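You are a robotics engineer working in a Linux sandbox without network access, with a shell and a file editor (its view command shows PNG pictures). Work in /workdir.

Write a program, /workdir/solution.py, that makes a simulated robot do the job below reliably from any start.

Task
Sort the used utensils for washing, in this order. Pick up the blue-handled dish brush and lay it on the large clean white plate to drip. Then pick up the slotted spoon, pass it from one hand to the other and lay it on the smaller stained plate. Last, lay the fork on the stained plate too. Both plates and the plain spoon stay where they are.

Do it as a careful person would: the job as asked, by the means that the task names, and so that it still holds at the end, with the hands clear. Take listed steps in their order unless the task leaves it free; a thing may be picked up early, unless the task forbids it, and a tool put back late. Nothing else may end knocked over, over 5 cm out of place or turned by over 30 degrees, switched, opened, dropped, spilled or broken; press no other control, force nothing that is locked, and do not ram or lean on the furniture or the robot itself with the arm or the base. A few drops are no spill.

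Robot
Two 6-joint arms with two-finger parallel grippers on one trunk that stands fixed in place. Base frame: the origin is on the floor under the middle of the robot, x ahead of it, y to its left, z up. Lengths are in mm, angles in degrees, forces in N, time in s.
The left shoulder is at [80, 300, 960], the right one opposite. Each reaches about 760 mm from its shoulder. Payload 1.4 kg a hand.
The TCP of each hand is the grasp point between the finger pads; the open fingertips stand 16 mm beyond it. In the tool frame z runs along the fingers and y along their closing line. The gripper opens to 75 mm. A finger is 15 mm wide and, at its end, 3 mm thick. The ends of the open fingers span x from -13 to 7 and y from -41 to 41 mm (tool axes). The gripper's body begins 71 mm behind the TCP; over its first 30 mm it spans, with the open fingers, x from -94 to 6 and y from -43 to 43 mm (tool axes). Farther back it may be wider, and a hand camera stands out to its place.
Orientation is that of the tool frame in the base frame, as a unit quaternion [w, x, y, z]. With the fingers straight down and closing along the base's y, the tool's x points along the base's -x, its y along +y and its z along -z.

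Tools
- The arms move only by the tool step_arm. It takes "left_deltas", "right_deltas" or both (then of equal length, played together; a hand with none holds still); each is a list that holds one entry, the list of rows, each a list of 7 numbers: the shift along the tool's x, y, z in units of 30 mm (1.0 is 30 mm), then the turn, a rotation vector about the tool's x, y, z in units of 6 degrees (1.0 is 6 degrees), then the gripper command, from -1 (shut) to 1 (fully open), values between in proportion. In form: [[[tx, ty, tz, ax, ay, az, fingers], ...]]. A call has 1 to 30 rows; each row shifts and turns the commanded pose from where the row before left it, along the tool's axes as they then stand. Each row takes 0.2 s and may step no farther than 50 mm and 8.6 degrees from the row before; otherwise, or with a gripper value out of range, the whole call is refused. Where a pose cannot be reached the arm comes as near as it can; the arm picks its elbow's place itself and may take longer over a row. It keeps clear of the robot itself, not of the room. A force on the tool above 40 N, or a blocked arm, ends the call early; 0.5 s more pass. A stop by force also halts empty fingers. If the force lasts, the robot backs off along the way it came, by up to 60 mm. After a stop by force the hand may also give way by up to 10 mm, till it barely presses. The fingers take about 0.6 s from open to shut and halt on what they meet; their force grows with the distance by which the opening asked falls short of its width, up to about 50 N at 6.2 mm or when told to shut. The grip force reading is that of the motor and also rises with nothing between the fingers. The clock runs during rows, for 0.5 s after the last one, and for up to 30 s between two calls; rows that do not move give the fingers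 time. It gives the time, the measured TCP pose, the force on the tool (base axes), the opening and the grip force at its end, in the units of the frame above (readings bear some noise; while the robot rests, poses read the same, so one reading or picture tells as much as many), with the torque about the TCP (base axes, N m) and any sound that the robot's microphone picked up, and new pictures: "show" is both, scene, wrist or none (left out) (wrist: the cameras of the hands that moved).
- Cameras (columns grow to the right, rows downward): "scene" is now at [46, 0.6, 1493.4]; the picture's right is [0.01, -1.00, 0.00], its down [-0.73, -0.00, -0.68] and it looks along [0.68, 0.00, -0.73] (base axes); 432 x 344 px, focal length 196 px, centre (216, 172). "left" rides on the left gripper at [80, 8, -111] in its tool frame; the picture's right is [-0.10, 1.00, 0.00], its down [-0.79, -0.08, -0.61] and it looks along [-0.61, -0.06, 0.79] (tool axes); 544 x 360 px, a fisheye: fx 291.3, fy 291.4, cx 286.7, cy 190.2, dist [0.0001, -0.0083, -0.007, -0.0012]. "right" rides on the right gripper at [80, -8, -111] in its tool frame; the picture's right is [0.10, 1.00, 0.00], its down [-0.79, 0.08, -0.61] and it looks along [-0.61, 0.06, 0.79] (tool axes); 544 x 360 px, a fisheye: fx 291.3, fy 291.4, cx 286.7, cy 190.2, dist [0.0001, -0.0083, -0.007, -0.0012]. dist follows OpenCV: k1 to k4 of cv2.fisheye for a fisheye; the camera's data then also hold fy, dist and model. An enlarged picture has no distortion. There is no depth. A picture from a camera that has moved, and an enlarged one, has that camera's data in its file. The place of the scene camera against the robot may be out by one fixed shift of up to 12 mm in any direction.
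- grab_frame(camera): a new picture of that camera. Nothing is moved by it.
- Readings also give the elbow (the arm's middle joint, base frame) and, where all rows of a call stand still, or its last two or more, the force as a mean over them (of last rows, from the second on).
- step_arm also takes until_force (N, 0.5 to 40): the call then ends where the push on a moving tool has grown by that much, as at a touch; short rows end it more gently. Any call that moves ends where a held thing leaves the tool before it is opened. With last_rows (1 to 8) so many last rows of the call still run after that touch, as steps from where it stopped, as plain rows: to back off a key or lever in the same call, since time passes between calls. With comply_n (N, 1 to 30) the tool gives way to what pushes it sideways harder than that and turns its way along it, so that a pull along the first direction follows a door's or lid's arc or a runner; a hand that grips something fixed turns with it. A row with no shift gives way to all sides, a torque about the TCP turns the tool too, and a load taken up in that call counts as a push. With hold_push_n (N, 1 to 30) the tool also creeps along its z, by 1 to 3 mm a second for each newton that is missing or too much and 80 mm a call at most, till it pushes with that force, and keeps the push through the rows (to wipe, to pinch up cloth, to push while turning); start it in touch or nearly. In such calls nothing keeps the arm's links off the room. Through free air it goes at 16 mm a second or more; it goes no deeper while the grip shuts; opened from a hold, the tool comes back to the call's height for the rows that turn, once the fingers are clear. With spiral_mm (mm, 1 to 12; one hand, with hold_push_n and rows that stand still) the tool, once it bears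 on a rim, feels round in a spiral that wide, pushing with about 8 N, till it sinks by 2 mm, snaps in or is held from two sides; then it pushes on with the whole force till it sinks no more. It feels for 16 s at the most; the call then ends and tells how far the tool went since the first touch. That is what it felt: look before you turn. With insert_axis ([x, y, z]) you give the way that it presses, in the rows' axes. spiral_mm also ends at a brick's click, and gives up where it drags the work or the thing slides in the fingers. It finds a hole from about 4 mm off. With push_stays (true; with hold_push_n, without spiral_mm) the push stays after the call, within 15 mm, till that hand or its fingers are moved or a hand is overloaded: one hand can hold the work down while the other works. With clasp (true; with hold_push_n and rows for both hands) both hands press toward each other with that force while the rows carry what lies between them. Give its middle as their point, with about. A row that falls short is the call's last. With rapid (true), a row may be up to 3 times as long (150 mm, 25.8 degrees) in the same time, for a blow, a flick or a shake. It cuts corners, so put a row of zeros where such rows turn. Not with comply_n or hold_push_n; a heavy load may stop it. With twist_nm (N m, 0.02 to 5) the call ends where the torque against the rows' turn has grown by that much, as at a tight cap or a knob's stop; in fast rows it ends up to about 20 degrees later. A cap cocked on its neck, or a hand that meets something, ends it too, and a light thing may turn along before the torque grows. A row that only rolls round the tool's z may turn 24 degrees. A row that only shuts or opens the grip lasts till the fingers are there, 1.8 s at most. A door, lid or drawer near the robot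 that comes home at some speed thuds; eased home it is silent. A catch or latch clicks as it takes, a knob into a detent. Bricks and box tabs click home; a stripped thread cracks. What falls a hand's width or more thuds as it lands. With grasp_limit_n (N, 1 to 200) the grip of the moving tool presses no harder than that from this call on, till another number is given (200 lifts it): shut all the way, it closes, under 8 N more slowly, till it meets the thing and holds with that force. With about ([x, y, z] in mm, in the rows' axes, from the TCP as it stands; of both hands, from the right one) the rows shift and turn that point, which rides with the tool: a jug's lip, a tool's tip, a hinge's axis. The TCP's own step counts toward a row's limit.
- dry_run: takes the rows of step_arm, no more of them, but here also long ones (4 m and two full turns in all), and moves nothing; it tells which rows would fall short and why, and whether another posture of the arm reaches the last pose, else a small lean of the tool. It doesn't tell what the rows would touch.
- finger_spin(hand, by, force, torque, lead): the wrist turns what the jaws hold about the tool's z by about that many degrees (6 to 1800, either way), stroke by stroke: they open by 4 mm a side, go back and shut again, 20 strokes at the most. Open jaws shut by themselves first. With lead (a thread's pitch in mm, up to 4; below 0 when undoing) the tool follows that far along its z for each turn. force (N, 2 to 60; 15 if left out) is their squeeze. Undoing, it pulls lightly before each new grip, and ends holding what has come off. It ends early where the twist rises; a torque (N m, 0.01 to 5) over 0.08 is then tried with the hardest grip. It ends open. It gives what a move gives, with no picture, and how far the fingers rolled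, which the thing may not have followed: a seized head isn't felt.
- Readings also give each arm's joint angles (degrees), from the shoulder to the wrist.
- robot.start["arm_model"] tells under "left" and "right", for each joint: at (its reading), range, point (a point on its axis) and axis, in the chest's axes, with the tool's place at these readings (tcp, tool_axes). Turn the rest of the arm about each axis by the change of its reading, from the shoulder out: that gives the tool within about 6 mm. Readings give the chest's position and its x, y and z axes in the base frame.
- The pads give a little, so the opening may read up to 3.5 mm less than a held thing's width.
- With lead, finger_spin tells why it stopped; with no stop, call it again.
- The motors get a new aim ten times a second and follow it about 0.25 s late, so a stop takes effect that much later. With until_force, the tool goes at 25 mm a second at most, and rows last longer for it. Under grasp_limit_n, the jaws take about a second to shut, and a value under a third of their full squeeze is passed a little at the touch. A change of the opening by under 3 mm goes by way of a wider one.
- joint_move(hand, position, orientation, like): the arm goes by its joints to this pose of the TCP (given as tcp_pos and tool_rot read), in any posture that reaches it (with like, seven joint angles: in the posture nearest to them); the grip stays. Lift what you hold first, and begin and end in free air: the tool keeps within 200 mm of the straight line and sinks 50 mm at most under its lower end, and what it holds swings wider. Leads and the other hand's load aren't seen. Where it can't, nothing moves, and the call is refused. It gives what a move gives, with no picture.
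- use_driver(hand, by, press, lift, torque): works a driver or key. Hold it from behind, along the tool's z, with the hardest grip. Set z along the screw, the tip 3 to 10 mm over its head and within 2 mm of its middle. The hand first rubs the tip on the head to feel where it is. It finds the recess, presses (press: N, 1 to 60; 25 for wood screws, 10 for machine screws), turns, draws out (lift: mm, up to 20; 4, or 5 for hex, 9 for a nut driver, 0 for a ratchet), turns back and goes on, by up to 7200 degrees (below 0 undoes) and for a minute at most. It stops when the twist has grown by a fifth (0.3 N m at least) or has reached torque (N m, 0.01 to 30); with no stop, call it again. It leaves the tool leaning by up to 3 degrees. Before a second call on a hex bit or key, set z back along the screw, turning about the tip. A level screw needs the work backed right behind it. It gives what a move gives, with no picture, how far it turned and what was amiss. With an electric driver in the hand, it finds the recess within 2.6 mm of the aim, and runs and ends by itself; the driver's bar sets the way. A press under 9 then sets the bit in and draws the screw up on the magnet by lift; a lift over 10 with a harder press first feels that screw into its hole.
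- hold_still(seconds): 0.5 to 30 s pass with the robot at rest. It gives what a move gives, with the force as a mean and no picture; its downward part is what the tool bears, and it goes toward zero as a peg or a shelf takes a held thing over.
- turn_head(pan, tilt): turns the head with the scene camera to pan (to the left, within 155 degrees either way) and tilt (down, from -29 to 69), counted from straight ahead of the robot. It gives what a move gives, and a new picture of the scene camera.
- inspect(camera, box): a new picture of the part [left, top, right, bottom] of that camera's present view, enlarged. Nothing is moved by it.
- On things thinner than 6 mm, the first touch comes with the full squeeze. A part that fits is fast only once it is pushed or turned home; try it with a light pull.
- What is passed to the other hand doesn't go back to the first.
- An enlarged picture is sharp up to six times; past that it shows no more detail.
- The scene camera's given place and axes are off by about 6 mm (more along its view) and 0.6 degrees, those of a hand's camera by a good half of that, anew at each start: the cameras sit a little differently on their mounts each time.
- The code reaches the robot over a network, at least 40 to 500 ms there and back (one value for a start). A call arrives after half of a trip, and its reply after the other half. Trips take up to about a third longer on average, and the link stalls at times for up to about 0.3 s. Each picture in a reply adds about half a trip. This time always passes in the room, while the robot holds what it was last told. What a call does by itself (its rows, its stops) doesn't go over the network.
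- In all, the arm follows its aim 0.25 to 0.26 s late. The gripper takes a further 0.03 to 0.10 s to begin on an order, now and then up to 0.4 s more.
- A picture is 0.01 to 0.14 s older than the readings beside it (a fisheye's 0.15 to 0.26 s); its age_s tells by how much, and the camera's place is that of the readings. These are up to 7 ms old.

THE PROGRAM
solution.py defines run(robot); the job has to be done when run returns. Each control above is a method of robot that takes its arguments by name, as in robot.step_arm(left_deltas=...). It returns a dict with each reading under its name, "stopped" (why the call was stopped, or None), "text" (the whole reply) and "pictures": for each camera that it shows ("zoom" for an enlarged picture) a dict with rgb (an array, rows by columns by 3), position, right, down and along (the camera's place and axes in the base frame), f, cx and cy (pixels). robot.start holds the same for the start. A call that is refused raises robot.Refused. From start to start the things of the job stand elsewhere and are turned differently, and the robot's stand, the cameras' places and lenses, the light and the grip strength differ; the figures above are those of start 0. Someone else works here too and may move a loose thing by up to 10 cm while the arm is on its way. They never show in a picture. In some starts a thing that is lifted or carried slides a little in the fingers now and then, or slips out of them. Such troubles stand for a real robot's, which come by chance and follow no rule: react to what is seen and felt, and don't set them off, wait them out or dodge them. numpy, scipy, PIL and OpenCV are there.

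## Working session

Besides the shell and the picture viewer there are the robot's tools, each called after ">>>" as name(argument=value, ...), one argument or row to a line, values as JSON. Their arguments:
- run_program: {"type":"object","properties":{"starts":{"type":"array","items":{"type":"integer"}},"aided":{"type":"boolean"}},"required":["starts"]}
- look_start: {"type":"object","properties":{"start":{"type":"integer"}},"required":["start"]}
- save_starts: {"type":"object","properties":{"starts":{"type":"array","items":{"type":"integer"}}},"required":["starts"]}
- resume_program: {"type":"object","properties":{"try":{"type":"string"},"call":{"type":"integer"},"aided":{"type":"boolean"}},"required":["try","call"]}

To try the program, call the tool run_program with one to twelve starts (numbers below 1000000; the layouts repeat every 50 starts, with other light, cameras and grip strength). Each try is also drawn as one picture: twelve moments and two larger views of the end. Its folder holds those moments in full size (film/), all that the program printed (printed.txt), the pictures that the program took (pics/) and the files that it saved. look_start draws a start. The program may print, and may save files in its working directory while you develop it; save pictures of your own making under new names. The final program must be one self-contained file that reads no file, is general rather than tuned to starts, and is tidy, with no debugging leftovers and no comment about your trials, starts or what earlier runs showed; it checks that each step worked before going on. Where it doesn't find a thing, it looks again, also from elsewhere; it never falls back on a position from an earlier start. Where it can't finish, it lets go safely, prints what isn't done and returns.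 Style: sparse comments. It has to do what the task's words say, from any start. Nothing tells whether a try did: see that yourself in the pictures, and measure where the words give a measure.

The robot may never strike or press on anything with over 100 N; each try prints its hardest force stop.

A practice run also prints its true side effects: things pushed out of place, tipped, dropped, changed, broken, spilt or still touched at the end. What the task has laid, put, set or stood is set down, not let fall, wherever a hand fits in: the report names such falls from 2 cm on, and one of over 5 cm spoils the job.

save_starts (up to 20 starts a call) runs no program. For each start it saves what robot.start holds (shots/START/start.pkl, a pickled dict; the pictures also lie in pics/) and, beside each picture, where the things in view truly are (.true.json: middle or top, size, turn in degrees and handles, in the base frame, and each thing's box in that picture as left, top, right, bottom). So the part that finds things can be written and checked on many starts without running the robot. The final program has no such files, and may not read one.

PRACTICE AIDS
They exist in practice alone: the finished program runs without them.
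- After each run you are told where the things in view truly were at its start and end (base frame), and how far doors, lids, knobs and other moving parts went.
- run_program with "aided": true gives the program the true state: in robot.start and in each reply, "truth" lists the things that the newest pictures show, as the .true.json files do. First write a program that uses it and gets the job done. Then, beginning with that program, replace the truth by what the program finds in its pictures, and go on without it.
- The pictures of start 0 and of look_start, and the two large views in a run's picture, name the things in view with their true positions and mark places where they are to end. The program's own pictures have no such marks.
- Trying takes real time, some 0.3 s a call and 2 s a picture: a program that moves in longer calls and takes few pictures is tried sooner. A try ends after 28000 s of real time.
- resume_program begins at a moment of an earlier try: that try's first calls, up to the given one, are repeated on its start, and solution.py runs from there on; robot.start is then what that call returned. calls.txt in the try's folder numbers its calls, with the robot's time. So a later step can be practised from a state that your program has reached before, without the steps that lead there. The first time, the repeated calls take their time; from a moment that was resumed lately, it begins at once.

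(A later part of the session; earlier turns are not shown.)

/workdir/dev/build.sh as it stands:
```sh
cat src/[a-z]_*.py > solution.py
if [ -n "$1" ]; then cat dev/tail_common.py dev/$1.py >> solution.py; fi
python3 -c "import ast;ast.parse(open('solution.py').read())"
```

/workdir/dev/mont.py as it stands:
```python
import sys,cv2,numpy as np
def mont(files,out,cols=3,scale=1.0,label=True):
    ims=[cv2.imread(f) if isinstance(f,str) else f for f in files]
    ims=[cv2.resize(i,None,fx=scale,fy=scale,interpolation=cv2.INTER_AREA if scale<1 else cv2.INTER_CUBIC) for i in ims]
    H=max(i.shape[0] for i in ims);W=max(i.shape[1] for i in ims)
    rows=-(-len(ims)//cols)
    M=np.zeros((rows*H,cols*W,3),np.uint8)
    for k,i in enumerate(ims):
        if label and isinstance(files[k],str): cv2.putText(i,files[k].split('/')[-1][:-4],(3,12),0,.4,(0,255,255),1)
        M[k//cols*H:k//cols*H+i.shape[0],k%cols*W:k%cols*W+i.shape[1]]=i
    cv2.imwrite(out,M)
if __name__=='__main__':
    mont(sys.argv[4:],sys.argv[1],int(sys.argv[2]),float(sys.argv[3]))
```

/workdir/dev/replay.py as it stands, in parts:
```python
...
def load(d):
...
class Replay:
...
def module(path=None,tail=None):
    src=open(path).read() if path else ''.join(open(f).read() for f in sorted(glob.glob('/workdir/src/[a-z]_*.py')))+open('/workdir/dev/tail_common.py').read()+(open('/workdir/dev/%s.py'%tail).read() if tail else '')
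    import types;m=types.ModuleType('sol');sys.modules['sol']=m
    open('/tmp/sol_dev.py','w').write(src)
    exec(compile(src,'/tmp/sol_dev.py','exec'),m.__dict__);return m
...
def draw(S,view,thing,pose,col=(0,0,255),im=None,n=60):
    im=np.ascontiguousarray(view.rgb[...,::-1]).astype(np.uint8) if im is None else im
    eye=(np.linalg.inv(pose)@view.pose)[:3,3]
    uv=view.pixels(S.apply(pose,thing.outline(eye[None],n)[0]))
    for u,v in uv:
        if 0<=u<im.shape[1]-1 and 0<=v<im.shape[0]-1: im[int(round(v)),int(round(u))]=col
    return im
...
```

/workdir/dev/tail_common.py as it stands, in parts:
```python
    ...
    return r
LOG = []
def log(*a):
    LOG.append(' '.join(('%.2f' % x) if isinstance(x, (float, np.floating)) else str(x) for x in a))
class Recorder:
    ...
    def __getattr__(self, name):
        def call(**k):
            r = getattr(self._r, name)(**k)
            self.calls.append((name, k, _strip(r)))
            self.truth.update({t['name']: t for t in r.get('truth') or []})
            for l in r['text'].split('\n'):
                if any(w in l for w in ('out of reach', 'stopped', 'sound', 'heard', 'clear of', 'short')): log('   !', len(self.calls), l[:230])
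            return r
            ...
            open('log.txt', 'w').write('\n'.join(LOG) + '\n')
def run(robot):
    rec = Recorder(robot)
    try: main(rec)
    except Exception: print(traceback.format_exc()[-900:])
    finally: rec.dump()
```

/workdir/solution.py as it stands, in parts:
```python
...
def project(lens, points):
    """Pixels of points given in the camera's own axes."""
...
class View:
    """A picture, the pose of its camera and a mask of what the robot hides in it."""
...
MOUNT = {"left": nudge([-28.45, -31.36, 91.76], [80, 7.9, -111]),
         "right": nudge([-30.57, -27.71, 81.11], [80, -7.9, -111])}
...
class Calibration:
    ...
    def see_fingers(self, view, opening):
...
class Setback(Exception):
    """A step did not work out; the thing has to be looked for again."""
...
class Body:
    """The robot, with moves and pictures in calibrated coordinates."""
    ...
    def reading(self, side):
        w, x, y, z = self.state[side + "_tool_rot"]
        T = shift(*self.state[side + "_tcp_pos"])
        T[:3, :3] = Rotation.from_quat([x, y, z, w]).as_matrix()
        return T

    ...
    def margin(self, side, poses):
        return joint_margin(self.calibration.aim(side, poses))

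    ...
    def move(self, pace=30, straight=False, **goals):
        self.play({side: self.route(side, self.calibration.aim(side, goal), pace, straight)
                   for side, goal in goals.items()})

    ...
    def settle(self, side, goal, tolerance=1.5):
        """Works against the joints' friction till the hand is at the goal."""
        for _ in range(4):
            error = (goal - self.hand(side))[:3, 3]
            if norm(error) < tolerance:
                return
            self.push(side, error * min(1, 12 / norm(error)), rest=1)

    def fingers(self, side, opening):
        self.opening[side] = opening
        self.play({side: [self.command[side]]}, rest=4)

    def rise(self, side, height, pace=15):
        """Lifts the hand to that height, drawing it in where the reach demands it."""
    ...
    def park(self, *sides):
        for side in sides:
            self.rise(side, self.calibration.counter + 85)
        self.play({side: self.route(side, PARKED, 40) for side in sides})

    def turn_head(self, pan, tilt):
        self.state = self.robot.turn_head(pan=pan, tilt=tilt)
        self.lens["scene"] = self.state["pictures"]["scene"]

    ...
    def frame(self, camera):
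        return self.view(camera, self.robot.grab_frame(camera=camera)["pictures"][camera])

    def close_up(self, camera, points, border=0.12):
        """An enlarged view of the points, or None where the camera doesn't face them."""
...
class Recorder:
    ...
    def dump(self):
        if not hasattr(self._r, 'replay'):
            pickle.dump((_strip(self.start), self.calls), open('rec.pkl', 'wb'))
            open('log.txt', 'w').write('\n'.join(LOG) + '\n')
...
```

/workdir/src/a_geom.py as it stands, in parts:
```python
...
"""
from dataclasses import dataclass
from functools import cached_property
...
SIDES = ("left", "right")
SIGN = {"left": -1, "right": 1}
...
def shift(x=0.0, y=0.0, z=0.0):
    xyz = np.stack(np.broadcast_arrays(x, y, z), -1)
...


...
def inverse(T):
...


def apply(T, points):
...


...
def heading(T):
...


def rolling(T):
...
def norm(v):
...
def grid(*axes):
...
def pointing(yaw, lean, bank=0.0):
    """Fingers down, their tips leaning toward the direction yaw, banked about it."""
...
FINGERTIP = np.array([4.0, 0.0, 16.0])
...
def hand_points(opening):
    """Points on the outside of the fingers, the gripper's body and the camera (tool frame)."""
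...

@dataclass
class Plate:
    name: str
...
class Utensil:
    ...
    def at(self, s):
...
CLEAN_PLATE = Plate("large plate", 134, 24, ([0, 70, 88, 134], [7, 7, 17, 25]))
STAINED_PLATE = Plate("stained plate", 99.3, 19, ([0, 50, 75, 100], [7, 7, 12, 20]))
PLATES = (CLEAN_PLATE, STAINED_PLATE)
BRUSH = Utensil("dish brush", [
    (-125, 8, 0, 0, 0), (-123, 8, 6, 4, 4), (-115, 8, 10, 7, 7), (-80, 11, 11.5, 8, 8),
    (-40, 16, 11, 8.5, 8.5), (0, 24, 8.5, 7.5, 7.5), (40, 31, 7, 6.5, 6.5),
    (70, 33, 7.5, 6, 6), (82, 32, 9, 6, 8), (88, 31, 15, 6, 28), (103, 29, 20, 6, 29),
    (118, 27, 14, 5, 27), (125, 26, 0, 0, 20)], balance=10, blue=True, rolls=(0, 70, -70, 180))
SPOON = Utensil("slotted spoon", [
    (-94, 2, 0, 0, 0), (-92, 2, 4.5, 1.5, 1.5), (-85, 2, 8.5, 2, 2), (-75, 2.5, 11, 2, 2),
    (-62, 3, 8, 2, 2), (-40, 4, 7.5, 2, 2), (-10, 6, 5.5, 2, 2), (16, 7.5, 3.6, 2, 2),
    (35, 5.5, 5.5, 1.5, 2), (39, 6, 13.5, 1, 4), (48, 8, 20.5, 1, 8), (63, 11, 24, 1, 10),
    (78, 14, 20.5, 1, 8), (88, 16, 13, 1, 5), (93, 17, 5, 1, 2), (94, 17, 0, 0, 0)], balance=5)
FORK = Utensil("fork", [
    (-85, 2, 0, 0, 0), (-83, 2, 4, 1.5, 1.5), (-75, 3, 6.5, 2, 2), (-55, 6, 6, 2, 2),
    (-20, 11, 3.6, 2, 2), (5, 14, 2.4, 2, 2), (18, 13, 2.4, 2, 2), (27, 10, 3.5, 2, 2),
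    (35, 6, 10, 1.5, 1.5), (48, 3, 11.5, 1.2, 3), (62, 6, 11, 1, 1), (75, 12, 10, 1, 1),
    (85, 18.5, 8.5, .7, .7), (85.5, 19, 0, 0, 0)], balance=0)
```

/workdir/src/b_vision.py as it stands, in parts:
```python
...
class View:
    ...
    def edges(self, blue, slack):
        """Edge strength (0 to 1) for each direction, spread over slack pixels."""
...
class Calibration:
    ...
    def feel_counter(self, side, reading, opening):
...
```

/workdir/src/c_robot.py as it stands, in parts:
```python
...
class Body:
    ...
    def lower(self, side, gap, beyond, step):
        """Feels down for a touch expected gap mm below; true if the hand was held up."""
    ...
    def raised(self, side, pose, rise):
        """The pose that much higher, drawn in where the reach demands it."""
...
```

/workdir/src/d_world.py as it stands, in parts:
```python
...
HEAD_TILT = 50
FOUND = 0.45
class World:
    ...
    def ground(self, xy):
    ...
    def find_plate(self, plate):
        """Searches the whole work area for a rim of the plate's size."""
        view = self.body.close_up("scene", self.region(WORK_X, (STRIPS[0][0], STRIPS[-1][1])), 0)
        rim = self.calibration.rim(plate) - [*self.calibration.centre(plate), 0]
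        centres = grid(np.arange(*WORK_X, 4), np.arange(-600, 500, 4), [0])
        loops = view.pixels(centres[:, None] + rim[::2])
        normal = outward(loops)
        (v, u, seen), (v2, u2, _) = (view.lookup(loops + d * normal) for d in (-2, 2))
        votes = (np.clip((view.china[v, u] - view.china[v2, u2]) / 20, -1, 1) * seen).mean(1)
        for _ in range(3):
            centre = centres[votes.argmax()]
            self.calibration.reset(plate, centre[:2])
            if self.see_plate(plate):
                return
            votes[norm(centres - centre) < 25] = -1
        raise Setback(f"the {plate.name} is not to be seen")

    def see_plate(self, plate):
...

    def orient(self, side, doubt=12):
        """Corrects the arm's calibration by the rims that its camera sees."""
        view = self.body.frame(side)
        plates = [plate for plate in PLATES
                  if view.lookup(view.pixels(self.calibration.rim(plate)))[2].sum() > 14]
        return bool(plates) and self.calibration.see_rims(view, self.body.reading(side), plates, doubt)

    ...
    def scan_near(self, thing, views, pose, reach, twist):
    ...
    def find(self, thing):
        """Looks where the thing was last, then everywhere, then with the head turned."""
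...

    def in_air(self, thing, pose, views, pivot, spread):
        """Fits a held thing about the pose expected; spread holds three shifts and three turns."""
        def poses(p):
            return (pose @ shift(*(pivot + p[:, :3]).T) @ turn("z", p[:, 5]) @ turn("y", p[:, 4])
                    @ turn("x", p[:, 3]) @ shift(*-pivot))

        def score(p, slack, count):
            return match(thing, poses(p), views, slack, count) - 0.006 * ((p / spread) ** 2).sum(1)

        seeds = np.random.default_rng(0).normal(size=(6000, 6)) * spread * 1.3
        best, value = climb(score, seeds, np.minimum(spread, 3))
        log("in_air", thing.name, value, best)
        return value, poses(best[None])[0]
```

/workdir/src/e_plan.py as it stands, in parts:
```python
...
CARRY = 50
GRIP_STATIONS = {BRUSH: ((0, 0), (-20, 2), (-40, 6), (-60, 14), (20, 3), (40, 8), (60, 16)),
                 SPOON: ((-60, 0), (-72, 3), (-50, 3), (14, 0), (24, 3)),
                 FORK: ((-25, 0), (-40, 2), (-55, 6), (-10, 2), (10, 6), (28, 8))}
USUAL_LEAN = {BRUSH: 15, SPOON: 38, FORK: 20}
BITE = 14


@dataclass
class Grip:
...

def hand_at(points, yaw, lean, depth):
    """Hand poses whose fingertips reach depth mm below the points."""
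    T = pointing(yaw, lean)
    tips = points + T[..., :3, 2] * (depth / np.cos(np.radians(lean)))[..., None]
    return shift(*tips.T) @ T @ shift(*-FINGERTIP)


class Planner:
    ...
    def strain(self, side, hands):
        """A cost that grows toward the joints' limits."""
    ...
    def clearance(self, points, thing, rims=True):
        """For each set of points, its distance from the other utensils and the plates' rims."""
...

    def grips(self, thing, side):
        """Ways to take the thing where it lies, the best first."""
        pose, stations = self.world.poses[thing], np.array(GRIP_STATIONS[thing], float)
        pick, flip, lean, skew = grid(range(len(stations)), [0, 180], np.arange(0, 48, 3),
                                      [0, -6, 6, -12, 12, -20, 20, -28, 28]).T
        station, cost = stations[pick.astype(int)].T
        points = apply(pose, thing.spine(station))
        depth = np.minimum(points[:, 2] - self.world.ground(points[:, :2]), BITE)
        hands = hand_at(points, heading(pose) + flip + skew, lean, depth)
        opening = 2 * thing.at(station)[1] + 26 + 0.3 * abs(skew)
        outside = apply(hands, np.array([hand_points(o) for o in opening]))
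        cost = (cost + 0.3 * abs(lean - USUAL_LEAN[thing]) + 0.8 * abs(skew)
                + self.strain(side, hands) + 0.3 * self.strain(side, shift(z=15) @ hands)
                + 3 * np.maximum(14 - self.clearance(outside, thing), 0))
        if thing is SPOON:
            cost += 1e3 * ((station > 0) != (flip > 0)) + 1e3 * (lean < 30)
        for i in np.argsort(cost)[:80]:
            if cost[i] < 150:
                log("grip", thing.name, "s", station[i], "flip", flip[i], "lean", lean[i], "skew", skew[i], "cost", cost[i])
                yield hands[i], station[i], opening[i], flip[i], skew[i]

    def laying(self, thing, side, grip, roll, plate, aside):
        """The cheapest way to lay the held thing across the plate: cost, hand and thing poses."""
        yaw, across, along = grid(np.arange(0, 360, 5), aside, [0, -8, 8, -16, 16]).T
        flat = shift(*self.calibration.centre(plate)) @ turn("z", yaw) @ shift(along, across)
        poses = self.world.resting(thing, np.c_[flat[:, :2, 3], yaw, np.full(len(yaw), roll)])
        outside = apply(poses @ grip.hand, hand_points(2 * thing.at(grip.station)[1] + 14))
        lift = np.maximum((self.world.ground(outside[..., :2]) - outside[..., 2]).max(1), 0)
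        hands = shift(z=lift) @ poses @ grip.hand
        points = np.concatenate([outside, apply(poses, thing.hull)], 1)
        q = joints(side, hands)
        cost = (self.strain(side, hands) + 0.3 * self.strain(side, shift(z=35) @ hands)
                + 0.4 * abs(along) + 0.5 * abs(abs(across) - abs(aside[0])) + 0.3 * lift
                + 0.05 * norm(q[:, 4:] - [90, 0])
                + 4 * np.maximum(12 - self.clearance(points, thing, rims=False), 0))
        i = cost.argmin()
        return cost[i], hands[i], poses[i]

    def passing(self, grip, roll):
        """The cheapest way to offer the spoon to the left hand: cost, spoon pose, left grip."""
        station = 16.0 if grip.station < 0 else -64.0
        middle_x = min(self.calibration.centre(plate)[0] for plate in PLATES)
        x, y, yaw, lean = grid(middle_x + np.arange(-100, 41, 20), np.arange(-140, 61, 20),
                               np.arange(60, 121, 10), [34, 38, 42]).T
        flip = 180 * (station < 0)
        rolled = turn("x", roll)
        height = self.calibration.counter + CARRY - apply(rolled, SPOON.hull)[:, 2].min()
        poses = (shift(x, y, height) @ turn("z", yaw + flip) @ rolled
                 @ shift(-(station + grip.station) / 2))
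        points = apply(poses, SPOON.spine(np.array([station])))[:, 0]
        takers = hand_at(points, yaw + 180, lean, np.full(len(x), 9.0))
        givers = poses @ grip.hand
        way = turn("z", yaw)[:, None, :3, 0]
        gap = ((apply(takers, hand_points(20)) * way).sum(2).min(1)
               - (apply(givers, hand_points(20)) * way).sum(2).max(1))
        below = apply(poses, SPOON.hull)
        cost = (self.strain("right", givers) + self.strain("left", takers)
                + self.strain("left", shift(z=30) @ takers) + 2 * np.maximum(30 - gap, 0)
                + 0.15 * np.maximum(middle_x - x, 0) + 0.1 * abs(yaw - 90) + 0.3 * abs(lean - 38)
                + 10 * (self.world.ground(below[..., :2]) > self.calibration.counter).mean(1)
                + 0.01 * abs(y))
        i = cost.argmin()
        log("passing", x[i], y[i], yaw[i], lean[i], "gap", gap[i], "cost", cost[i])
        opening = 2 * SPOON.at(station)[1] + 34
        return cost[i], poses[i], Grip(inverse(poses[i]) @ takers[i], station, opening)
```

```bash
cd /workdir; python3 - <<'EOF'
p='src/e_plan.py';s=open(p).read()
old=s[s.index("@dataclass\nclass Grip"):s.index("def hand_at(")]
new='''TARGET = {BRUSH: CLEAN_PLATE, SPOON: STAINED_PLATE, FORK: STAINED_PLATE}
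ASIDE = {BRUSH: (0,), SPOON: (17,), FORK: (20, 26, 32, 38)}
TOO_DEAR = 150


@dataclass
class Grip:
    """The hand's pose in the frame of the thing, and the station that it holds."""
    thing: Utensil
    station: float
    hand: np.ndarray

    @property
    def width(self):
        return 2 * self.thing.at(self.station)[1]

    @property
    def point(self):
        return self.thing.spine(np.array([self.station]))


'''
s=s.replace(old,new)
old=s[s.index("    def grips("):s.index("        flat = shift(*self.calibration.centre(plate))")]
new='''    def taking(self, thing, ways):
        """Hand poses and openings for rows of station, flip, lean and skew."""
        station, flip, lean, skew = ways.T
        pose = self.world.poses[thing]
        points = apply(pose, thing.spine(station))
        depth = np.minimum(points[:, 2] - self.world.ground(points[:, :2]), BITE)
        return (hand_at(points, heading(pose) + flip + skew, lean, depth),
                2 * thing.at(station)[1] + 26 + 0.3 * abs(skew))

    def grip_of(self, thing, way):
        """The grip that comes of a way of taking, once the fingers have squared the thing up."""
        hands, _ = self.taking(thing, way[None] * [1, 1, 1, 0])
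        return Grip(thing, way[0], inverse(self.world.poses[thing]) @ hands[0])

    def choose(self, thing, side):
        """The best way to take the thing from where it lies and to bring it to its plate."""
        pose, to_pass = self.world.poses[thing], thing is SPOON and side == "right"
        stations = GRIP_STATIONS[thing]
        ways = grid(list(stations), [0, 180], np.arange(0, 48, 3), [0, -6, 6, -12, 12, -20, 20, -28, 28])
        station, flip, lean, skew = ways.T
        hands, openings = self.taking(thing, ways)
        outside = apply(hands, np.array([hand_points(o) for o in openings]))
        overhead = cKDTree(apply(pose, thing.hull)).query(outside[:, -8:])[0].min(1)
        cost = (np.array([stations[s] for s in station])
                + 0.3 * abs(lean - USUAL_LEAN[thing]) + 0.8 * abs(skew)
                + self.strain(side, hands) + 0.3 * self.strain(side, shift(z=15) @ hands)
                + 3 * np.maximum(14 - self.clearance(outside, thing), 0)
                + 2 * np.maximum(28 - overhead, 0))
        if to_pass:
            cost += TOO_DEAR * (((station > 0) != (flip > 0)) | (lean < 30))
        best, way = TOO_DEAR, None
        for i in np.argsort(cost)[:150]:
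            if cost[i] >= best - 8:
                break
            grip = self.grip_of(thing, ways[i])
            later = self.passing(grip, rolling(pose)) if to_pass else self.laying(grip, rolling(pose), side)
            if cost[i] + later[0] < best:
                best, way = cost[i] + later[0], ways[i]
        log("choose", thing.name, way, best)
        if way is None:
            raise Setback(f"the {thing.name} is out of reach")
        return way

    def laying(self, grip, roll, side):
        """The best way to lay the held thing across its plate: cost, hand pose, thing's pose."""
        thing, plate, aside = grip.thing, TARGET[grip.thing], ASIDE[grip.thing]
        yaw, across, along = grid(np.arange(0, 360, 5), np.unique(np.outer([1, -1], aside)),
                                  [0, -8, 8, -16, 16]).T
'''
s=s.replace(old,new)
s=s.replace("hand_points(2 * thing.at(grip.station)[1] + 14)","hand_points(grip.width + 14)")
s=s.replace("0.5 * abs(abs(across) - abs(aside[0]))","0.5 * (abs(across) - aside[0])")
s=s.replace("The cheapest way to offer","The best way to offer")
s=s.replace('''        log("passing", x[i], y[i], yaw[i], lean[i], "gap", gap[i], "cost", cost[i])
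        opening = 2 * SPOON.at(station)[1] + 34
        return cost[i], poses[i], Grip(inverse(poses[i]) @ takers[i], station, opening)''','''        return cost[i], poses[i], Grip(SPOON, station, inverse(poses[i]) @ takers[i])''')
s=s.replace("2 * np.maximum(30 - gap, 0)","2 * np.maximum(22 - gap, 0)")
old=s[s.index("GRIP_STATIONS ="):s.index("USUAL_LEAN =")]
s=s.replace(old,'''GRIP_STATIONS = {BRUSH: {0: 0, -20: 2, -40: 6, -60: 14, 20: 3, 40: 8, 60: 16},
                 SPOON: {-60: 0, -72: 3, -50: 3, 14: 0, 24: 3},
                 FORK: {-25: 0, -40: 2, -55: 6, -10: 2, 10: 6, 28: 8}}
''').replace("BITE = 14\n\n\n","BITE = 14\n")
open(p,'w').write(s)

p='src/d_world.py';s=open(p).read()
s=s.replace('''    def orient(self''','''    def follow_plate(self, plate):
        """Looks at the plate again; true if it has been moved, with what lies on it."""
        if self.see_plate(plate):
            return False
        before = self.calibration.centre(plate).copy()
        self.find_plate(plate)
        way = self.calibration.centre(plate) - before
        log("plate refound", plate.name, way)
        for thing, pose in self.poses.items():
            if norm(pose[:2, 3] - before) < plate.radius:
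                self.poses[thing] = shift(*way) @ pose
        return norm(way) > 6

    def orient(self''')
s=s.replace('''    def in_air(''','''    def follow(self, thing, side, reach, twist):
        """Fits the thing in the hand's view; gives how far it is from where it was thought."""
        before = self.poses[thing]
        value, pose = self.scan_near(thing, [self.body.frame(side)], before, reach, twist)
        log("follow", thing.name, value, pose is not None and (pose - before)[:3, 3], pose is not None and heading(pose) - heading(before))
        if value < FOUND:
            raise Setback(f"the {thing.name} is no longer where it was")
        self.poses[thing] = pose
        return norm(apply(pose - before, thing.hull)).max()

    def lies_on(self, thing, plate):
        spine = apply(self.poses[thing], thing.spine(np.array([*thing.ends, thing.balance])))
        r = norm(spine[:, :2] - self.calibration.centre(plate))
        log("lies_on", thing.name, r)
        return r[:2].max() < plate.radius + 25 and r[2] < plate.radius / 2

    def in_air(''')
s=s.replace('''        for _ in range(3):
            centre = centres[votes.argmax()]''','''        state = self.calibration.x.copy(), self.calibration.P.copy()
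        for _ in range(3):
            centre = centres[votes.argmax()]''').replace('''        raise Setback(f"the {plate.name} is not''','''        self.calibration.x, self.calibration.P = state
        raise Setback(f"the {plate.name} is not''')
open(p,'w').write(s)
EOF
cat > src/f_task.py <<'EOF'


# ---------------------------------------------------------------- the job

TRIES = 6
SURVEY = ((0, 20, 135), (45, 25, 110), (-40, 20, 110), (80, 35, 130))
STEPS = {BRUSH: "laying the dish brush on the large plate",
         SPOON: "passing the slotted spoon and laying it on the stained plate",
         FORK: "laying the fork on the stained plate"}


def drawn_back(hand, back, up):
    """The hand's pose raised, and drawn back toward its camera's side."""
    behind = np.cross(hand[:3, 1], [0, 0, -1.0])
    return shift(*(back * behind / norm(behind) + [0, 0, up])) @ hand


class Job:
    def __init__(self, robot):
        self.body = Body(robot)
        self.world = World(self.body)
        self.planner = Planner(self.world)
        self.calibration = self.body.calibration
        self.passed = False
        self.laid = set()

    def prepare(self):
        self.body.park(*SIDES)
        for pan in (0, 15, -15, None):
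            if pan is None:
                raise Setback("the plates are not to be seen")
            self.body.turn_head(pan, HEAD_TILT)
            try:
                for plate in PLATES:
                    self.world.find_plate(plate)
                break
            except Setback as setback:
                print(setback)
        self.survey()
        self.body.park(*SIDES)

    def survey(self):
        """Calibrates each arm by looking at the plate before it from several sides."""
        body, plates = self.body, {"left": STAINED_PLATE, "right": CLEAN_PLATE}
        mounted, oriented = set(), set()
        for yaw, lean, height in SURVEY:
            goals = {}
            for side, plate in plates.items():
                centre = np.array([[*self.calibration.centre(plate), self.calibration.counter + 20]])
                x, y, leans = grid(np.arange(-200, 101, 10), np.arange(-150, 151, 10),
                                   np.arange(0, 36, 5)).T
                hands = (shift(*centre[0]) @ shift(x, y, height - 20)
                         @ pointing(yaw * SIGN[side], leans))
                uv = project(body.lens[side], apply(inverse(hands @ MOUNT[side]), centre))[:, 0]
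                unfit = (body.margin(side, hands) < 4) | (hands[:, 1, 3] * SIGN[side] > -130)
                cost = norm(uv - [286, 105]) + abs(leans - lean) + 1e3 * unfit
                goals[side] = hands[cost.argmin()]
            body.move(**goals)
            for side in SIDES:
                if side not in mounted and self.world.see_fingers(side):
                    mounted.add(side)
                if self.world.orient(side, 15 if side in oriented else 45):
                    oriented.add(side)
                else:
                    self.world.follow_plate(plates[side])
        log("survey", mounted, oriented, self.calibration.counter)

    def check_hold(self, side, grip):
        log("hold", side, self.body.width(side), grip.width)
        if not 1.5 < self.body.width(side) < grip.width + 14:
            raise Setback(f"the {side} hand does not hold the {grip.thing.name}")

    def carry(self, side, grip):
        self.body.load[side] = apply(inverse(grip.hand), grip.thing.hull)

    def pick(self, thing, side):
        body, planner = self.body, self.planner

        def target():
            return planner.taking(thing, way[None])[0][0]

        for _ in range(4):
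            way = planner.choose(thing, side)
            body.opening[side] = planner.taking(thing, way[None])[1][0]
            body.move(**{side: body.raised(side, drawn_back(target(), 30, 0), 55)})
            self.world.orient(side)
            if self.world.follow(thing, side, 100, 30) < 18:
                break
        else:
            raise Setback(f"the {thing.name} does not lie still")
        body.move(12, True, **{side: drawn_back(target(), 0, 16)})
        if self.world.follow(thing, side, 30, 10) > 14:
            raise Setback(f"the {thing.name} has been moved")
        hand = target()
        body.settle(side, drawn_back(hand, 0, 12))
        tip = apply(hand, FINGERTIP[None])[0]
        if tip[2] - self.world.ground(tip[:2]) > 3:
            body.move(6, True, **{side: hand})
            body.settle(side, hand, 2.5)
        else:
            touched = body.lower(side, body.hand(side)[2, 3] - hand[2, 3], 11, 4)
            log("touch", touched, (body.hand(side) - hand)[:3, 3])
            if body.hand(side)[2, 3] > hand[2, 3] + 9:
                raise Setback(f"the fingers were held up over the {thing.name}")
            if touched and self.world.ground(tip[:2]) == self.calibration.counter:
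                self.calibration.feel_counter(side, body.reading(side), body.width(side))
        grip = planner.grip_of(thing, way)
        body.fingers(side, 0)
        self.check_hold(side, grip)
        self.carry(side, grip)
        body.rise(side, CARRY, 10)
        self.check_hold(side, grip)
        return grip

    def review(self, side, grip):
        """Looks how the thing sits in the hand now; gives that grip and how far it has shifted."""
        thing, hand = grip.thing, self.body.hand(side)
        self.check_hold(side, grip)
        expected = hand @ inverse(grip.hand)
        view = self.body.close_up("scene", apply(expected, thing.hull), 0.2)
        value, pose = self.world.in_air(thing, expected, [view], grip.point[0],
                                        np.array([12, 4, 3, 3, 10, 2]))
        if value < FOUND:
            return grip, 0.0
        held = apply(inverse(pose) @ expected, grip.point)[0]
        grip = Grip(thing, held[0], inverse(pose) @ hand)
        self.carry(side, grip)
        return grip, norm(apply(pose - expected, thing.hull)).max()

    def hand_over(self, grip):
        body, roll = self.body, rolling(self.world.poses[SPOON])
        for _ in range(3):
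            cost, spoon, taker = self.planner.passing(grip, roll)
            log("passing", cost, spoon[:3, 3], heading(spoon))
            body.move(20, right=spoon @ grip.hand)
            self.world.orient("right")
            body.settle("right", spoon @ grip.hand, 3)
            grip, shifted = self.review("right", grip)
            if shifted < 12:
                break
        spoon = body.hand("right") @ inverse(grip.hand)
        body.opening["left"] = taker.width + 34
        body.move(left=body.raised("left", drawn_back(spoon @ taker.hand, 80, 0), 55))
        self.world.orient("left")
        for back, up in ((25, 35), (0, 16)):
            body.move(15, True, left=drawn_back(spoon @ taker.hand, back, up))
            value, seen = self.world.in_air(SPOON, spoon, [body.frame("left")], taker.point[0],
                                            np.array([5, 5, 4, 2, 3, 2]))
            if value > FOUND:
                spoon = seen
        self.check_hold("right", grip)
        body.move(6, True, left=spoon @ taker.hand)
        body.settle("left", spoon @ taker.hand)
        body.fingers("left", 0)
        self.check_hold("left", taker)
        self.carry("left", taker)
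        self.release("right", 26)
        self.passed = True
        self.withdraw("right")
        self.check_hold("left", taker)
        return self.review("left", taker)[0]

    def lay(self, grip, side):
        body, thing = self.body, grip.thing
        roll = rolling(self.world.poses[thing])
        for _ in range(4):
            cost, hand, pose = self.planner.laying(grip, roll, side)
            log("laying", cost, pose[:3, 3], heading(pose))
            if cost > TOO_DEAR:
                raise Setback(f"the {TARGET[thing].name} is out of reach")
            lowest = apply(pose, thing.hull)[:, 2].min()
            body.move(20, **{side: body.raised(side, hand, self.calibration.counter + CARRY - lowest)})
            moved = self.world.follow_plate(TARGET[thing])
            self.world.orient(side)
            grip, shifted = self.review(side, grip)
            if not moved and shifted < 15:
                break
        _, hand, pose = self.planner.laying(grip, roll, side, heading(pose))
        body.move(8, True, **{side: shift(z=12) @ hand})
        body.settle(side, shift(z=12) @ hand, 2.5)
        self.check_hold(side, grip)
        touched = body.lower(side, body.hand(side)[2, 3] - hand[2, 3], 8, 3)
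        log("lay touch", touched, (body.hand(side) - hand)[:3, 3])
        self.release(side, 14)
        self.world.poses[thing] = pose
        self.laid.add(thing)
        body.park(side)

    def release(self, side, by):
        self.body.fingers(side, min(self.body.width(side) + by, 75))
        self.body.load[side] = np.zeros((0, 3))

    def withdraw(self, side):
        hand = self.body.hand(side)
        for back, up in ((0, 25), (70, 55)):
            self.body.move(15, True, **{side: self.body.raised(side, drawn_back(hand, back, 0), up)})
        self.body.park(side)

    def let_go(self):
        """Sets down whatever a hand still holds, and takes both hands out of the way."""
        body = self.body
        for side in SIDES:
            if body.opening[side] == 0 and body.width(side) > 1.5 and len(body.load[side]):
                points = apply(body.hand(side), np.vstack([body.load[side], FINGERTIP]))
                body.lower(side, (points[:, 2] - self.world.ground(points[:, :2])).min(), 8, 3)
            if body.opening[side] == 0:
                self.release(side, 20)
            if body.command[side][2, 3] < self.calibration.counter + 150:
                self.withdraw(side)

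    def sort(self, thing):
        """Brings the thing to its plate, starting over after each setback; true once it is there."""
        plate, upset = TARGET[thing], False
        for _ in range(TRIES):
            try:
                if upset:
                    self.let_go()
                    upset = False
                self.world.follow_plate(plate)
                self.world.find(thing)
                if thing in self.laid and self.world.lies_on(thing, plate):
                    return True
                self.laid.discard(thing)
                side = "left" if thing is FORK or (thing is SPOON and self.passed) else "right"
                grip = self.pick(thing, side)
                if thing is SPOON and side == "right":
                    side, grip = "left", self.hand_over(grip)
                self.lay(grip, side)
            except Setback as setback:
                print(f"{thing.name}: {setback}")
                log(f"SETBACK {thing.name}: {setback}")
                upset = True
        return False

    def work(self):
        """Does the steps in order, then checks them all again; gives those not done."""
        self.prepare()
        for thing in STEPS:
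            with suppress(Setback):
                self.world.find(thing)
        for _ in range(2):
            for thing in STEPS:
                if not self.sort(thing):
                    self.laid.discard(thing)
                    return


def run(robot):
    job = Job(robot)
    try:
        job.work()
    except (Setback, robot.Refused) as trouble:
        print(trouble)
    with suppress(Setback, robot.Refused):
        job.let_go()
    for thing, step in STEPS.items():
        if thing not in job.laid:
            print("Not done:", step)
EOF
python3 - <<'EOF'
p='/workdir/src/a_geom.py';s=open(p).read()
s=s.replace("from dataclasses","from contextlib import suppress\nfrom dataclasses");open(p,'w').write(s)
p='/workdir/src/d_world.py';s=open(p).read()
s=s.replace('''    def orient(self''','''    def see_fingers(self, side):
        """Corrects the place of the hand's camera by the open fingers."""
        tips = apply(self.body.hand(side), grid([-14, 8], [-48, 48], [-12, 16]))
        view = self.body.close_up(side, tips)
        view.hidden[:] = 0
        return self.calibration.see_fingers(view, self.body.width(side))

    def orient(self''');open(p,'w').write(s)
p='/workdir/src/e_plan.py';s=open(p).read()
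s=s.replace("def laying(self, grip, roll, side):","def laying(self, grip, roll, side, near=None):")
s=s.replace('''        yaw, across, along = grid(np.arange(0, 360, 5), np.unique(np.outer([1, -1], aside)),
                                  [0, -8, 8, -16, 16]).T''','''        yaws = np.arange(0, 360, 5) if near is None else near + np.arange(-5, 6, 5)
        yaw, across, along = grid(yaws, np.unique(np.outer([1, -1], aside)), [0, -8, 8, -16, 16]).T''')
open(p,'w').write(s)
p='/workdir/dev/tail_common.py';s=open(p).read()
s=s.replace("def run(robot):","_run = run\ndef run(robot):\n    global REC").replace("    rec = Recorder(robot)","    rec = REC = Recorder(robot)")
s=s.replace("    LOG.append(' '.join(","    LOG.append('%3d ' % (len(REC.calls) if REC else 0) + ' '.join(").replace("LOG = []","LOG = []; REC = None").replace("log('   !', len(self.calls), l[:230])","log('  !', l[:200])")
open(p,'w').write(s)
EOF
cat > dev/t_full.py <<'EOF'
def main(robot):
    _run(robot)
EOF
sh dev/build.sh t_full; python3 -m pyflakes solution.py 2>/dev/null | head; python3 -c "
import sys;sys.path.insert(0,'dev')
from replay import *
S=module(tail='t_full')
H=S.pointing(30,40);print(S.drawn_back(H,100,0)[:3,3])"
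```

```text
[-86.6 -50.    0. ]
```

>>> run_program(
  starts=[0,1],
  aided=true,
)

```text
start 0: the program ran to its end; ended at 317 s after 176 calls; force stops 0; side effects: none; picture: runs/009_start0/film.png
truly, at the start (base frame, mm): dish brush middle [533.0, -226.0, 888.0], turned 11.0 degrees; dinner plate middle [525.0, -449.0, 880.0], turned -10.0 degrees; slotted spoon middle [553.0, -51.0, 878.0], turned 151.0 degrees; used plate middle [518.0, 196.0, 878.0], turned -2.0 degrees; fork middle [562.0, 431.0, 878.0], turned 78.0 degrees; top bench drawer unit drawer middle [568.0, 200.0, 744.0], slid to 0.0 (shut 0.0, open 475.0)
truly, at the end (base frame, mm): dish brush middle [533.0, -452.0, 908.0], turned -24.0 degrees; dinner plate middle [525.0, -449.0, 880.0], turned -10.0 degrees; slotted spoon middle [533.0, 180.0, 890.0], turned -16.0 degrees; used plate middle [519.0, 196.0, 878.0], turned -3.0 degrees; fork middle [529.0, 221.0, 887.0], turned -9.0 degrees
truly, parts that move: top bench drawer unit drawer slides from 0 (shut) to 475 (open) mm: 0 at the start, 0 to 0 on the way, 0 at the end; second bench drawer unit drawer slides from 0 (shut) to 475 (open) mm: 0 at the start, 0 to 0 on the way, 0 at the end; red stop button slides from 0 (shut) to 4 (open) mm: -0 at the start, -0 to -0 on the way, -0 at the end; green wash button slides from 0 (shut) to 4 (open) mm: -0 at the start, -0 to -0 on the way, -0 at the end; left bench cupboard door turns from 0 (shut) to 108 (open) degrees: 0 at the start, 0 to 0 on the way, 0 at the end; third bench drawer unit drawer slides from 0 (shut) to 475 (open) mm: 0 at the start, 0 to 0 on the way, 0 at the end; belt switch turns from 0 (shut) to 50 (open) degrees: 0 at the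 start, 0 to 0 on the way, 0 at the end; main switch turns from 0 (shut) to 90 (open) degrees: 0 at the start, 0 to 0 on the way, 0 at the end

start 1: the program ran to its end; ended at 158 s after 98 calls; force stops 0; side effects: none; picture: runs/009_start1/film.png
truly, at the start (base frame, mm): dish brush middle [616.0, -130.0, 888.0], turned 0.0 degrees; dinner plate middle [555.0, -356.0, 880.0], turned -17.0 degrees; slotted spoon middle [636.0, -40.0, 878.0], turned 0.0 degrees; used plate middle [487.0, 211.0, 878.0], turned 79.0 degrees; fork middle [523.0, 461.0, 878.0], turned 134.0 degrees; top bench drawer unit drawer middle [568.0, 200.0, 744.0], slid to 0.0 (shut 0.0, open 475.0)
truly, at the end (base frame, mm): dish brush middle [616.0, -130.0, 888.0], turned 0.0 degrees; dinner plate middle [555.0, -356.0, 880.0], turned -17.0 degrees; slotted spoon middle [636.0, -40.0, 878.0], turned 0.0 degrees; used plate middle [487.0, 211.0, 878.0], turned 79.0 degrees; fork middle [523.0, 461.0, 878.0], turned 134.0 degrees
truly, parts that move: top bench drawer unit drawer slides from 0 (shut) to 475 (open) mm: 0 at the start, 0 to 0 on the way, 0 at the end; second bench drawer unit drawer slides from 0 (shut) to 475 (open) mm: 0 at the start, 0 to 0 on the way, 0 at the end
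dish brush: the dish brush is no longer where it was
dish brush: the dish brush is no longer where it was
dish brush: the dish brush is no longer where it was
dish brush: the dish brush is no longer where it was
dish brush: the dish brush is no longer where it was
dish brush: the dish brush is no longer where it was
Not done: laying the dish brush on the large plate
Not done: passing the slotted spoon and laying it on the stained plate
Not done: laying the fork on the stained plate
```

```bash
cd /workdir; cut -c1-170 runs/009_start0/log.txt | head -70
```

```text
 20 survey {'right', 'left'} {'right', 'left'} 873.04
 27 find dish brush 0.79
 35 find slotted spoon 0.63
 43 find fork 0.80
 45 find dish brush 0.73
 45 choose dish brush [ 0.  0. 15.  0.] 3.92
 48 follow dish brush 0.50 [ 1.7 -2.   0.4] 0.70
 50 follow dish brush 0.47 [1.4 1.9 0. ] 0.09
 58 hold right 18.10 17.00
 59 hold right 18.10 17.00
 59 laying 2.32 [ 523.7 -449.5  894.1] -20.00
 62 hold right 18.10 17.00
 63 in_air dish brush 0.69 [-6.8  1.4 -0.6 -2.1  1.6 -1.5]
 66 hold right 18.10 16.49
 71 lay touch True [ 2.4 -1.3 -1.9]
 76 find dish brush 0.68
 76 lies_on dish brush [119.6 130.1  15.1]
 78 find slotted spoon 0.57
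 78 choose slotted spoon [ 14. 180.  39.   0.] 3.95
 82 follow slotted spoon 0.62 [-3.2 -2.7 -1. ] -0.65
 84 follow slotted spoon 0.53 [2.6 0.5 0. ] 0.59
 88 touch True [1.5 1.  1.4]
 89 hold right 8.10 7.49
 90 hold right 8.10 7.49
 90 passing 2.75 [522.2  -5.  922.2] -90.00
 96 hold right 8.10 7.49
 97 in_air slotted spoon 0.83 [ 0.3  0.5  0.9  1.3 -1.7 -0.2]
101 in_air slotted spoon 0.65 [-0.9  0.1 -1.3 -1.   0.5  0.7]
103 in_air slotted spoon 0.61 [-1.8  1.7  1.4 -0.8  0.7 -0.5]
103 hold right 8.10 7.53
107 hold left 22.20 16.92
111 hold left 22.20 16.92
111 hold left 22.20 16.92
112 in_air slotted spoon 0.81 [ 1.3 -5.   2.1  2.7  0.5  1. ]
112 laying 1.39 [518.  176.5 884.4] -15.00
115 hold left 22.20 17.46
116 in_air slotted spoon 0.73 [-3.2  1.5  0.8 -1.1 -0.1 -0.4]
119 hold left 22.20 16.00
129 lay touch True [12.5 -3.5 -3.7]
134 find slotted spoon 0.75
134 lies_on slotted spoon [ 77.7 111.7  25.1]
136 find fork 0.76
136 choose fork [-25.   0.  27.   0.] 5.10
139 follow fork 0.73 [ 4.1 -4.7  0. ] 0.13
141 follow fork 0.72 [-0.3  2.4  0. ] 0.53
149 touch True [2.8 1.2 1.4]
150 hold left 7.90 7.89
151 hold left 7.90 7.89
151 laying 3.00 [528.7 216.9 882.5] -10.00
154 hold left 7.90 7.89
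155 in_air fork 0.72 [ 0.9 -0.9 -0.2 -0.7  2.3 -0.2]
160 hold left 7.90 8.01
165 lay touch True [ 2.7 -0.8  1.9]
170 find fork 0.81
170 lies_on fork [86.2 91.8 24.8]
172 find dish brush 0.67
172 lies_on dish brush [119.1 130.6  15.6]
174 find slotted spoon 0.75
174 lies_on slotted spoon [ 78.5 111.   24.5]
176 find fork 0.82
176 lies_on fork [87.1 90.8 24.5]
```

View /workdir/runs/009_start0/film.png

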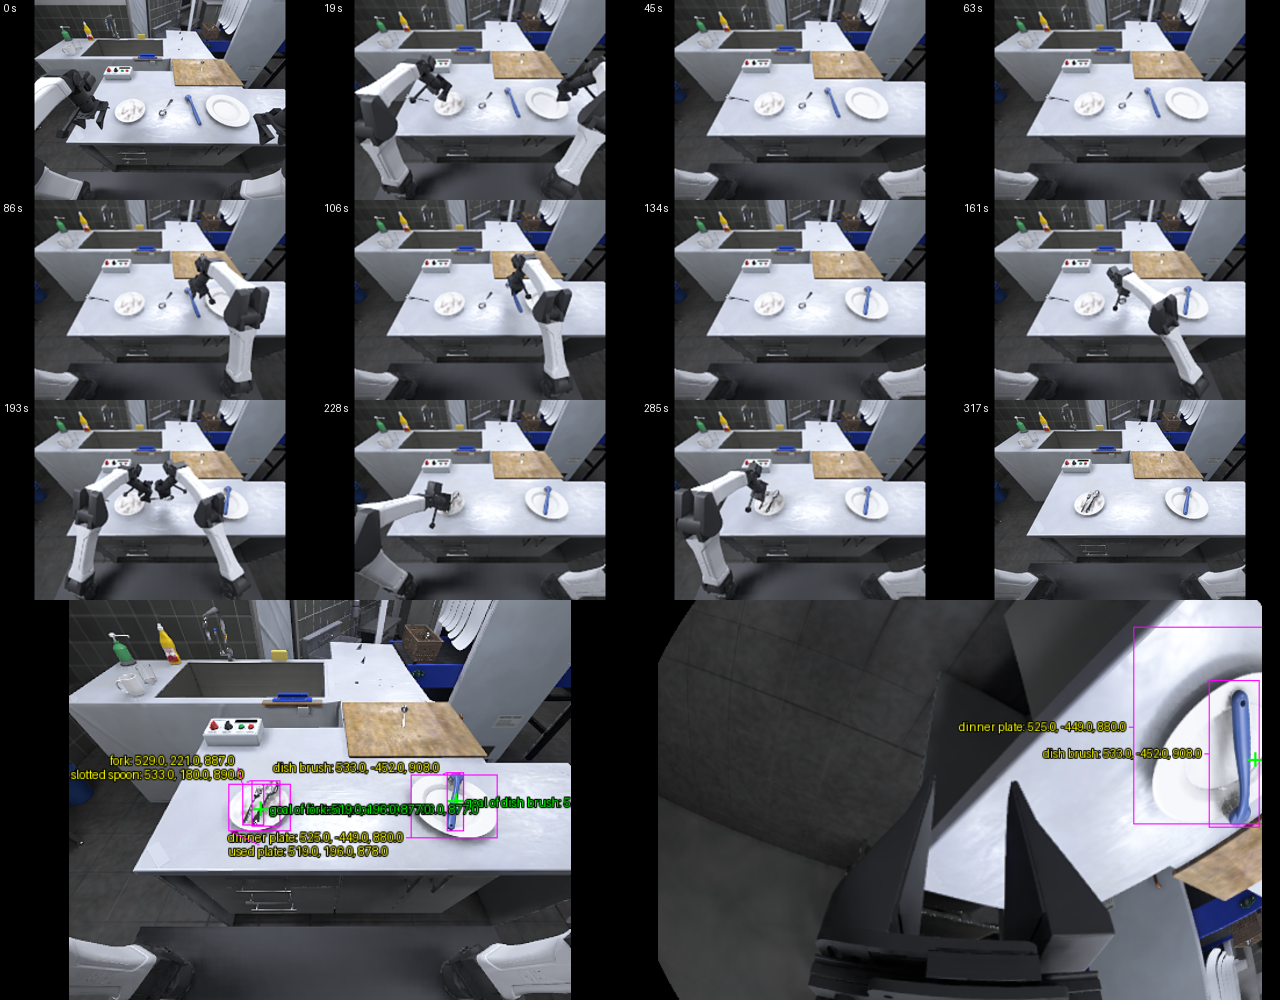

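```bash
cd /workdir; cut -c1-170 runs/009_start1/log.txt | head -20
```

```text
 21 survey {'right', 'left'} {'right', 'left'} 870.69
 28 find dish brush 0.69
 36 find slotted spoon 0.77
 44 find fork 0.73
 46 find dish brush 0.60
 46 choose dish brush [ 0.  0. 33.  0.] 5.50
 50 follow dish brush 0.30 [1.1 0.8 0.6] 0.48
 50 SETBACK dish brush: the dish brush is no longer where it was
 55 find dish brush 0.62
 55 choose dish brush [ 0.  0. 33.  0.] 5.51
 59 follow dish brush 0.35 [-11.3   1.5  -0. ] 0.87
 59 SETBACK dish brush: the dish brush is no longer where it was
 64 find dish brush 0.62
 64 choose dish brush [ 0.  0. 33.  0.] 5.51
 68 follow dish brush 0.32 [-5.5  1.3 -0. ] 1.01
 68 SETBACK dish brush: the dish brush is no longer where it was
 73 find dish brush 0.61
 73 choose dish brush [ 0.  0. 33.  0.] 5.51
 77 follow dish brush 0.35 [-6.4  1.4 -0. ] 0.54
 77 SETBACK dish brush: the dish brush is no longer where it was
```

```bash
cd /workdir; cat > dev/fits.py <<'EOF'
# replay a run with its own solution.py; save every fit (thing, view, pose, value) to /tmp/fits_<name>.pkl
import sys,time;sys.path.insert(0,'/workdir/dev')
from replay import *
def collect(d):
    S=module(d+'/solution.py');R=Replay(d);F=[]
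    def wrap(name):
        f=getattr(S.World,name)
        def g(self,thing,*a,**k):
            r=f(self,thing,*a,**k);views=a[0] if name=='scan' else a[1];v=views[0]
            if r[1] is not None:
                F.append(dict(n=R.n,kind=name,thing=thing.name,value=r[0],pose=r[1],camera=v.camera,file=v.lens['file'],lens={k:x for k,x in v.lens.items() if k!='rgb'},cam=v.pose.copy(),hidden=np.packbits(v.hidden),hw=v.hidden_weight,big=name=='scan' and len(a[2])>50,truth=dict(S.REC.truth),counter=self.calibration.counter,plates=[self.calibration.centre(p).copy() for p in S.PLATES]))
            return r
        setattr(S.World,name,g)
    wrap('scan');wrap('in_air')
    try: S.run(R)
    except End as e: print(d,e)
    pickle.dump(F,open('/tmp/fits_%s.pkl'%os.path.basename(d),'wb'))
def getview(S,f):
    p=dict(f['lens']);p['rgb']=cv2.imread(f['file'] if f['file'][0]=='/' else '/workdir/'+f['file'])[...,::-1];v=S.View(f['camera'],p,f['cam']);v.hidden=np.unpackbits(f['hidden'])[:v.hidden.size].reshape(v.hidden.shape);v.hidden_weight=f['hw'];return v
def things(S): return {t.name:t for t in (S.BRUSH,S.SPOON,S.FORK)}
def overlay(S,f,pose=None):
    v=getview(S,f);im=np.ascontiguousarray(v.rgb[...,::-1]).astype(np.uint8)
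    cs,_=cv2.findContours(v.hidden,cv2.RETR_LIST,cv2.CHAIN_APPROX_NONE);cv2.drawContours(im,cs,-1,(0,200,0),1)
    im=draw(S,v,things(S)[f['thing']],f['pose'] if pose is None else pose,im=im,n=200);cv2.putText(im,'%d %s %.2f'%(f['n'],f['kind'],f['value']),(3,14),0,.5,(0,120,255),1);return im
if __name__=='__main__':
    for d in sys.argv[1:]: collect(d)
EOF
time (python3 dev/fits.py runs/009_start0 & python3 dev/fits.py runs/009_start1 >/dev/null; wait); python3 - <<'EOF'
import sys;sys.path.insert(0,'dev')
from fits import *
from mont import mont
S=module()
F=pickle.load(open('/tmp/fits_009_start0.pkl','rb'));G=pickle.load(open('/tmp/fits_009_start1.pkl','rb'))
sel=[f for f in F if f['camera']!='scene']+[f for f in G if f['camera']!='scene'][:1]
mont([overlay(S,f)[:300,60:500] for f in sel],'dev/v.png',3,1)
EOF
```

```text
real	0m32.884s
user	1m0.081s
sys	0m1.113s
```

View /workdir/dev/v.png

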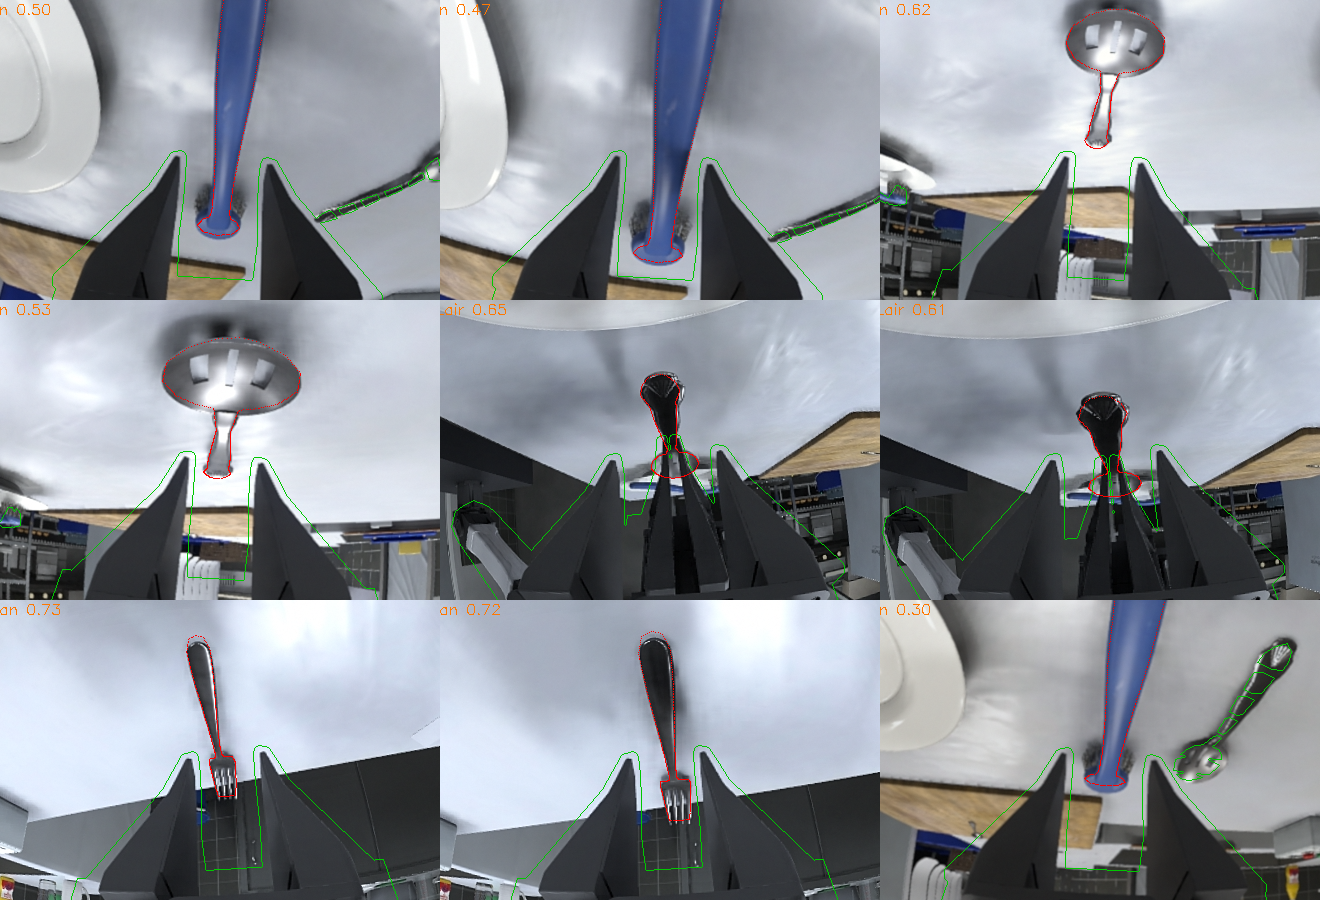

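```bash
cd /workdir; python3 - <<'EOF'
import sys;sys.path.insert(0,'dev')
from fits import *
from mont import mont
S=module()
F=pickle.load(open('/tmp/fits_009_start0.pkl','rb'));G=pickle.load(open('/tmp/fits_009_start1.pkl','rb'))
sel=[f for f in F if f['camera']!='scene'][:1]+[f for f in G if f['camera']!='scene'][:1]+[f for f in G if f['n']==46]
ims=[]
for f in sel:
    v=getview(S,f);th=S.BRUSH
    share=(v.rgb[...,2]-v.rgb[...,0])/(v.rgb[...,2]+25)
    ims.append(cv2.cvtColor(np.clip(128+250*share,0,255).astype(np.uint8),cv2.COLOR_GRAY2BGR)[:300,60:480]);print(np.median(share))
    ims.append(draw(S,v,th,f['pose'],im=cv2.cvtColor((255*v.edges(True,0).max(0)).astype(np.uint8),cv2.COLOR_GRAY2BGR),n=41)[:300,60:480])
mont(ims[::2]+ims[1::2],'dev/v.png',3,1)
EOF
```

```text
0.06030151
0.005154639
-0.02764977
```

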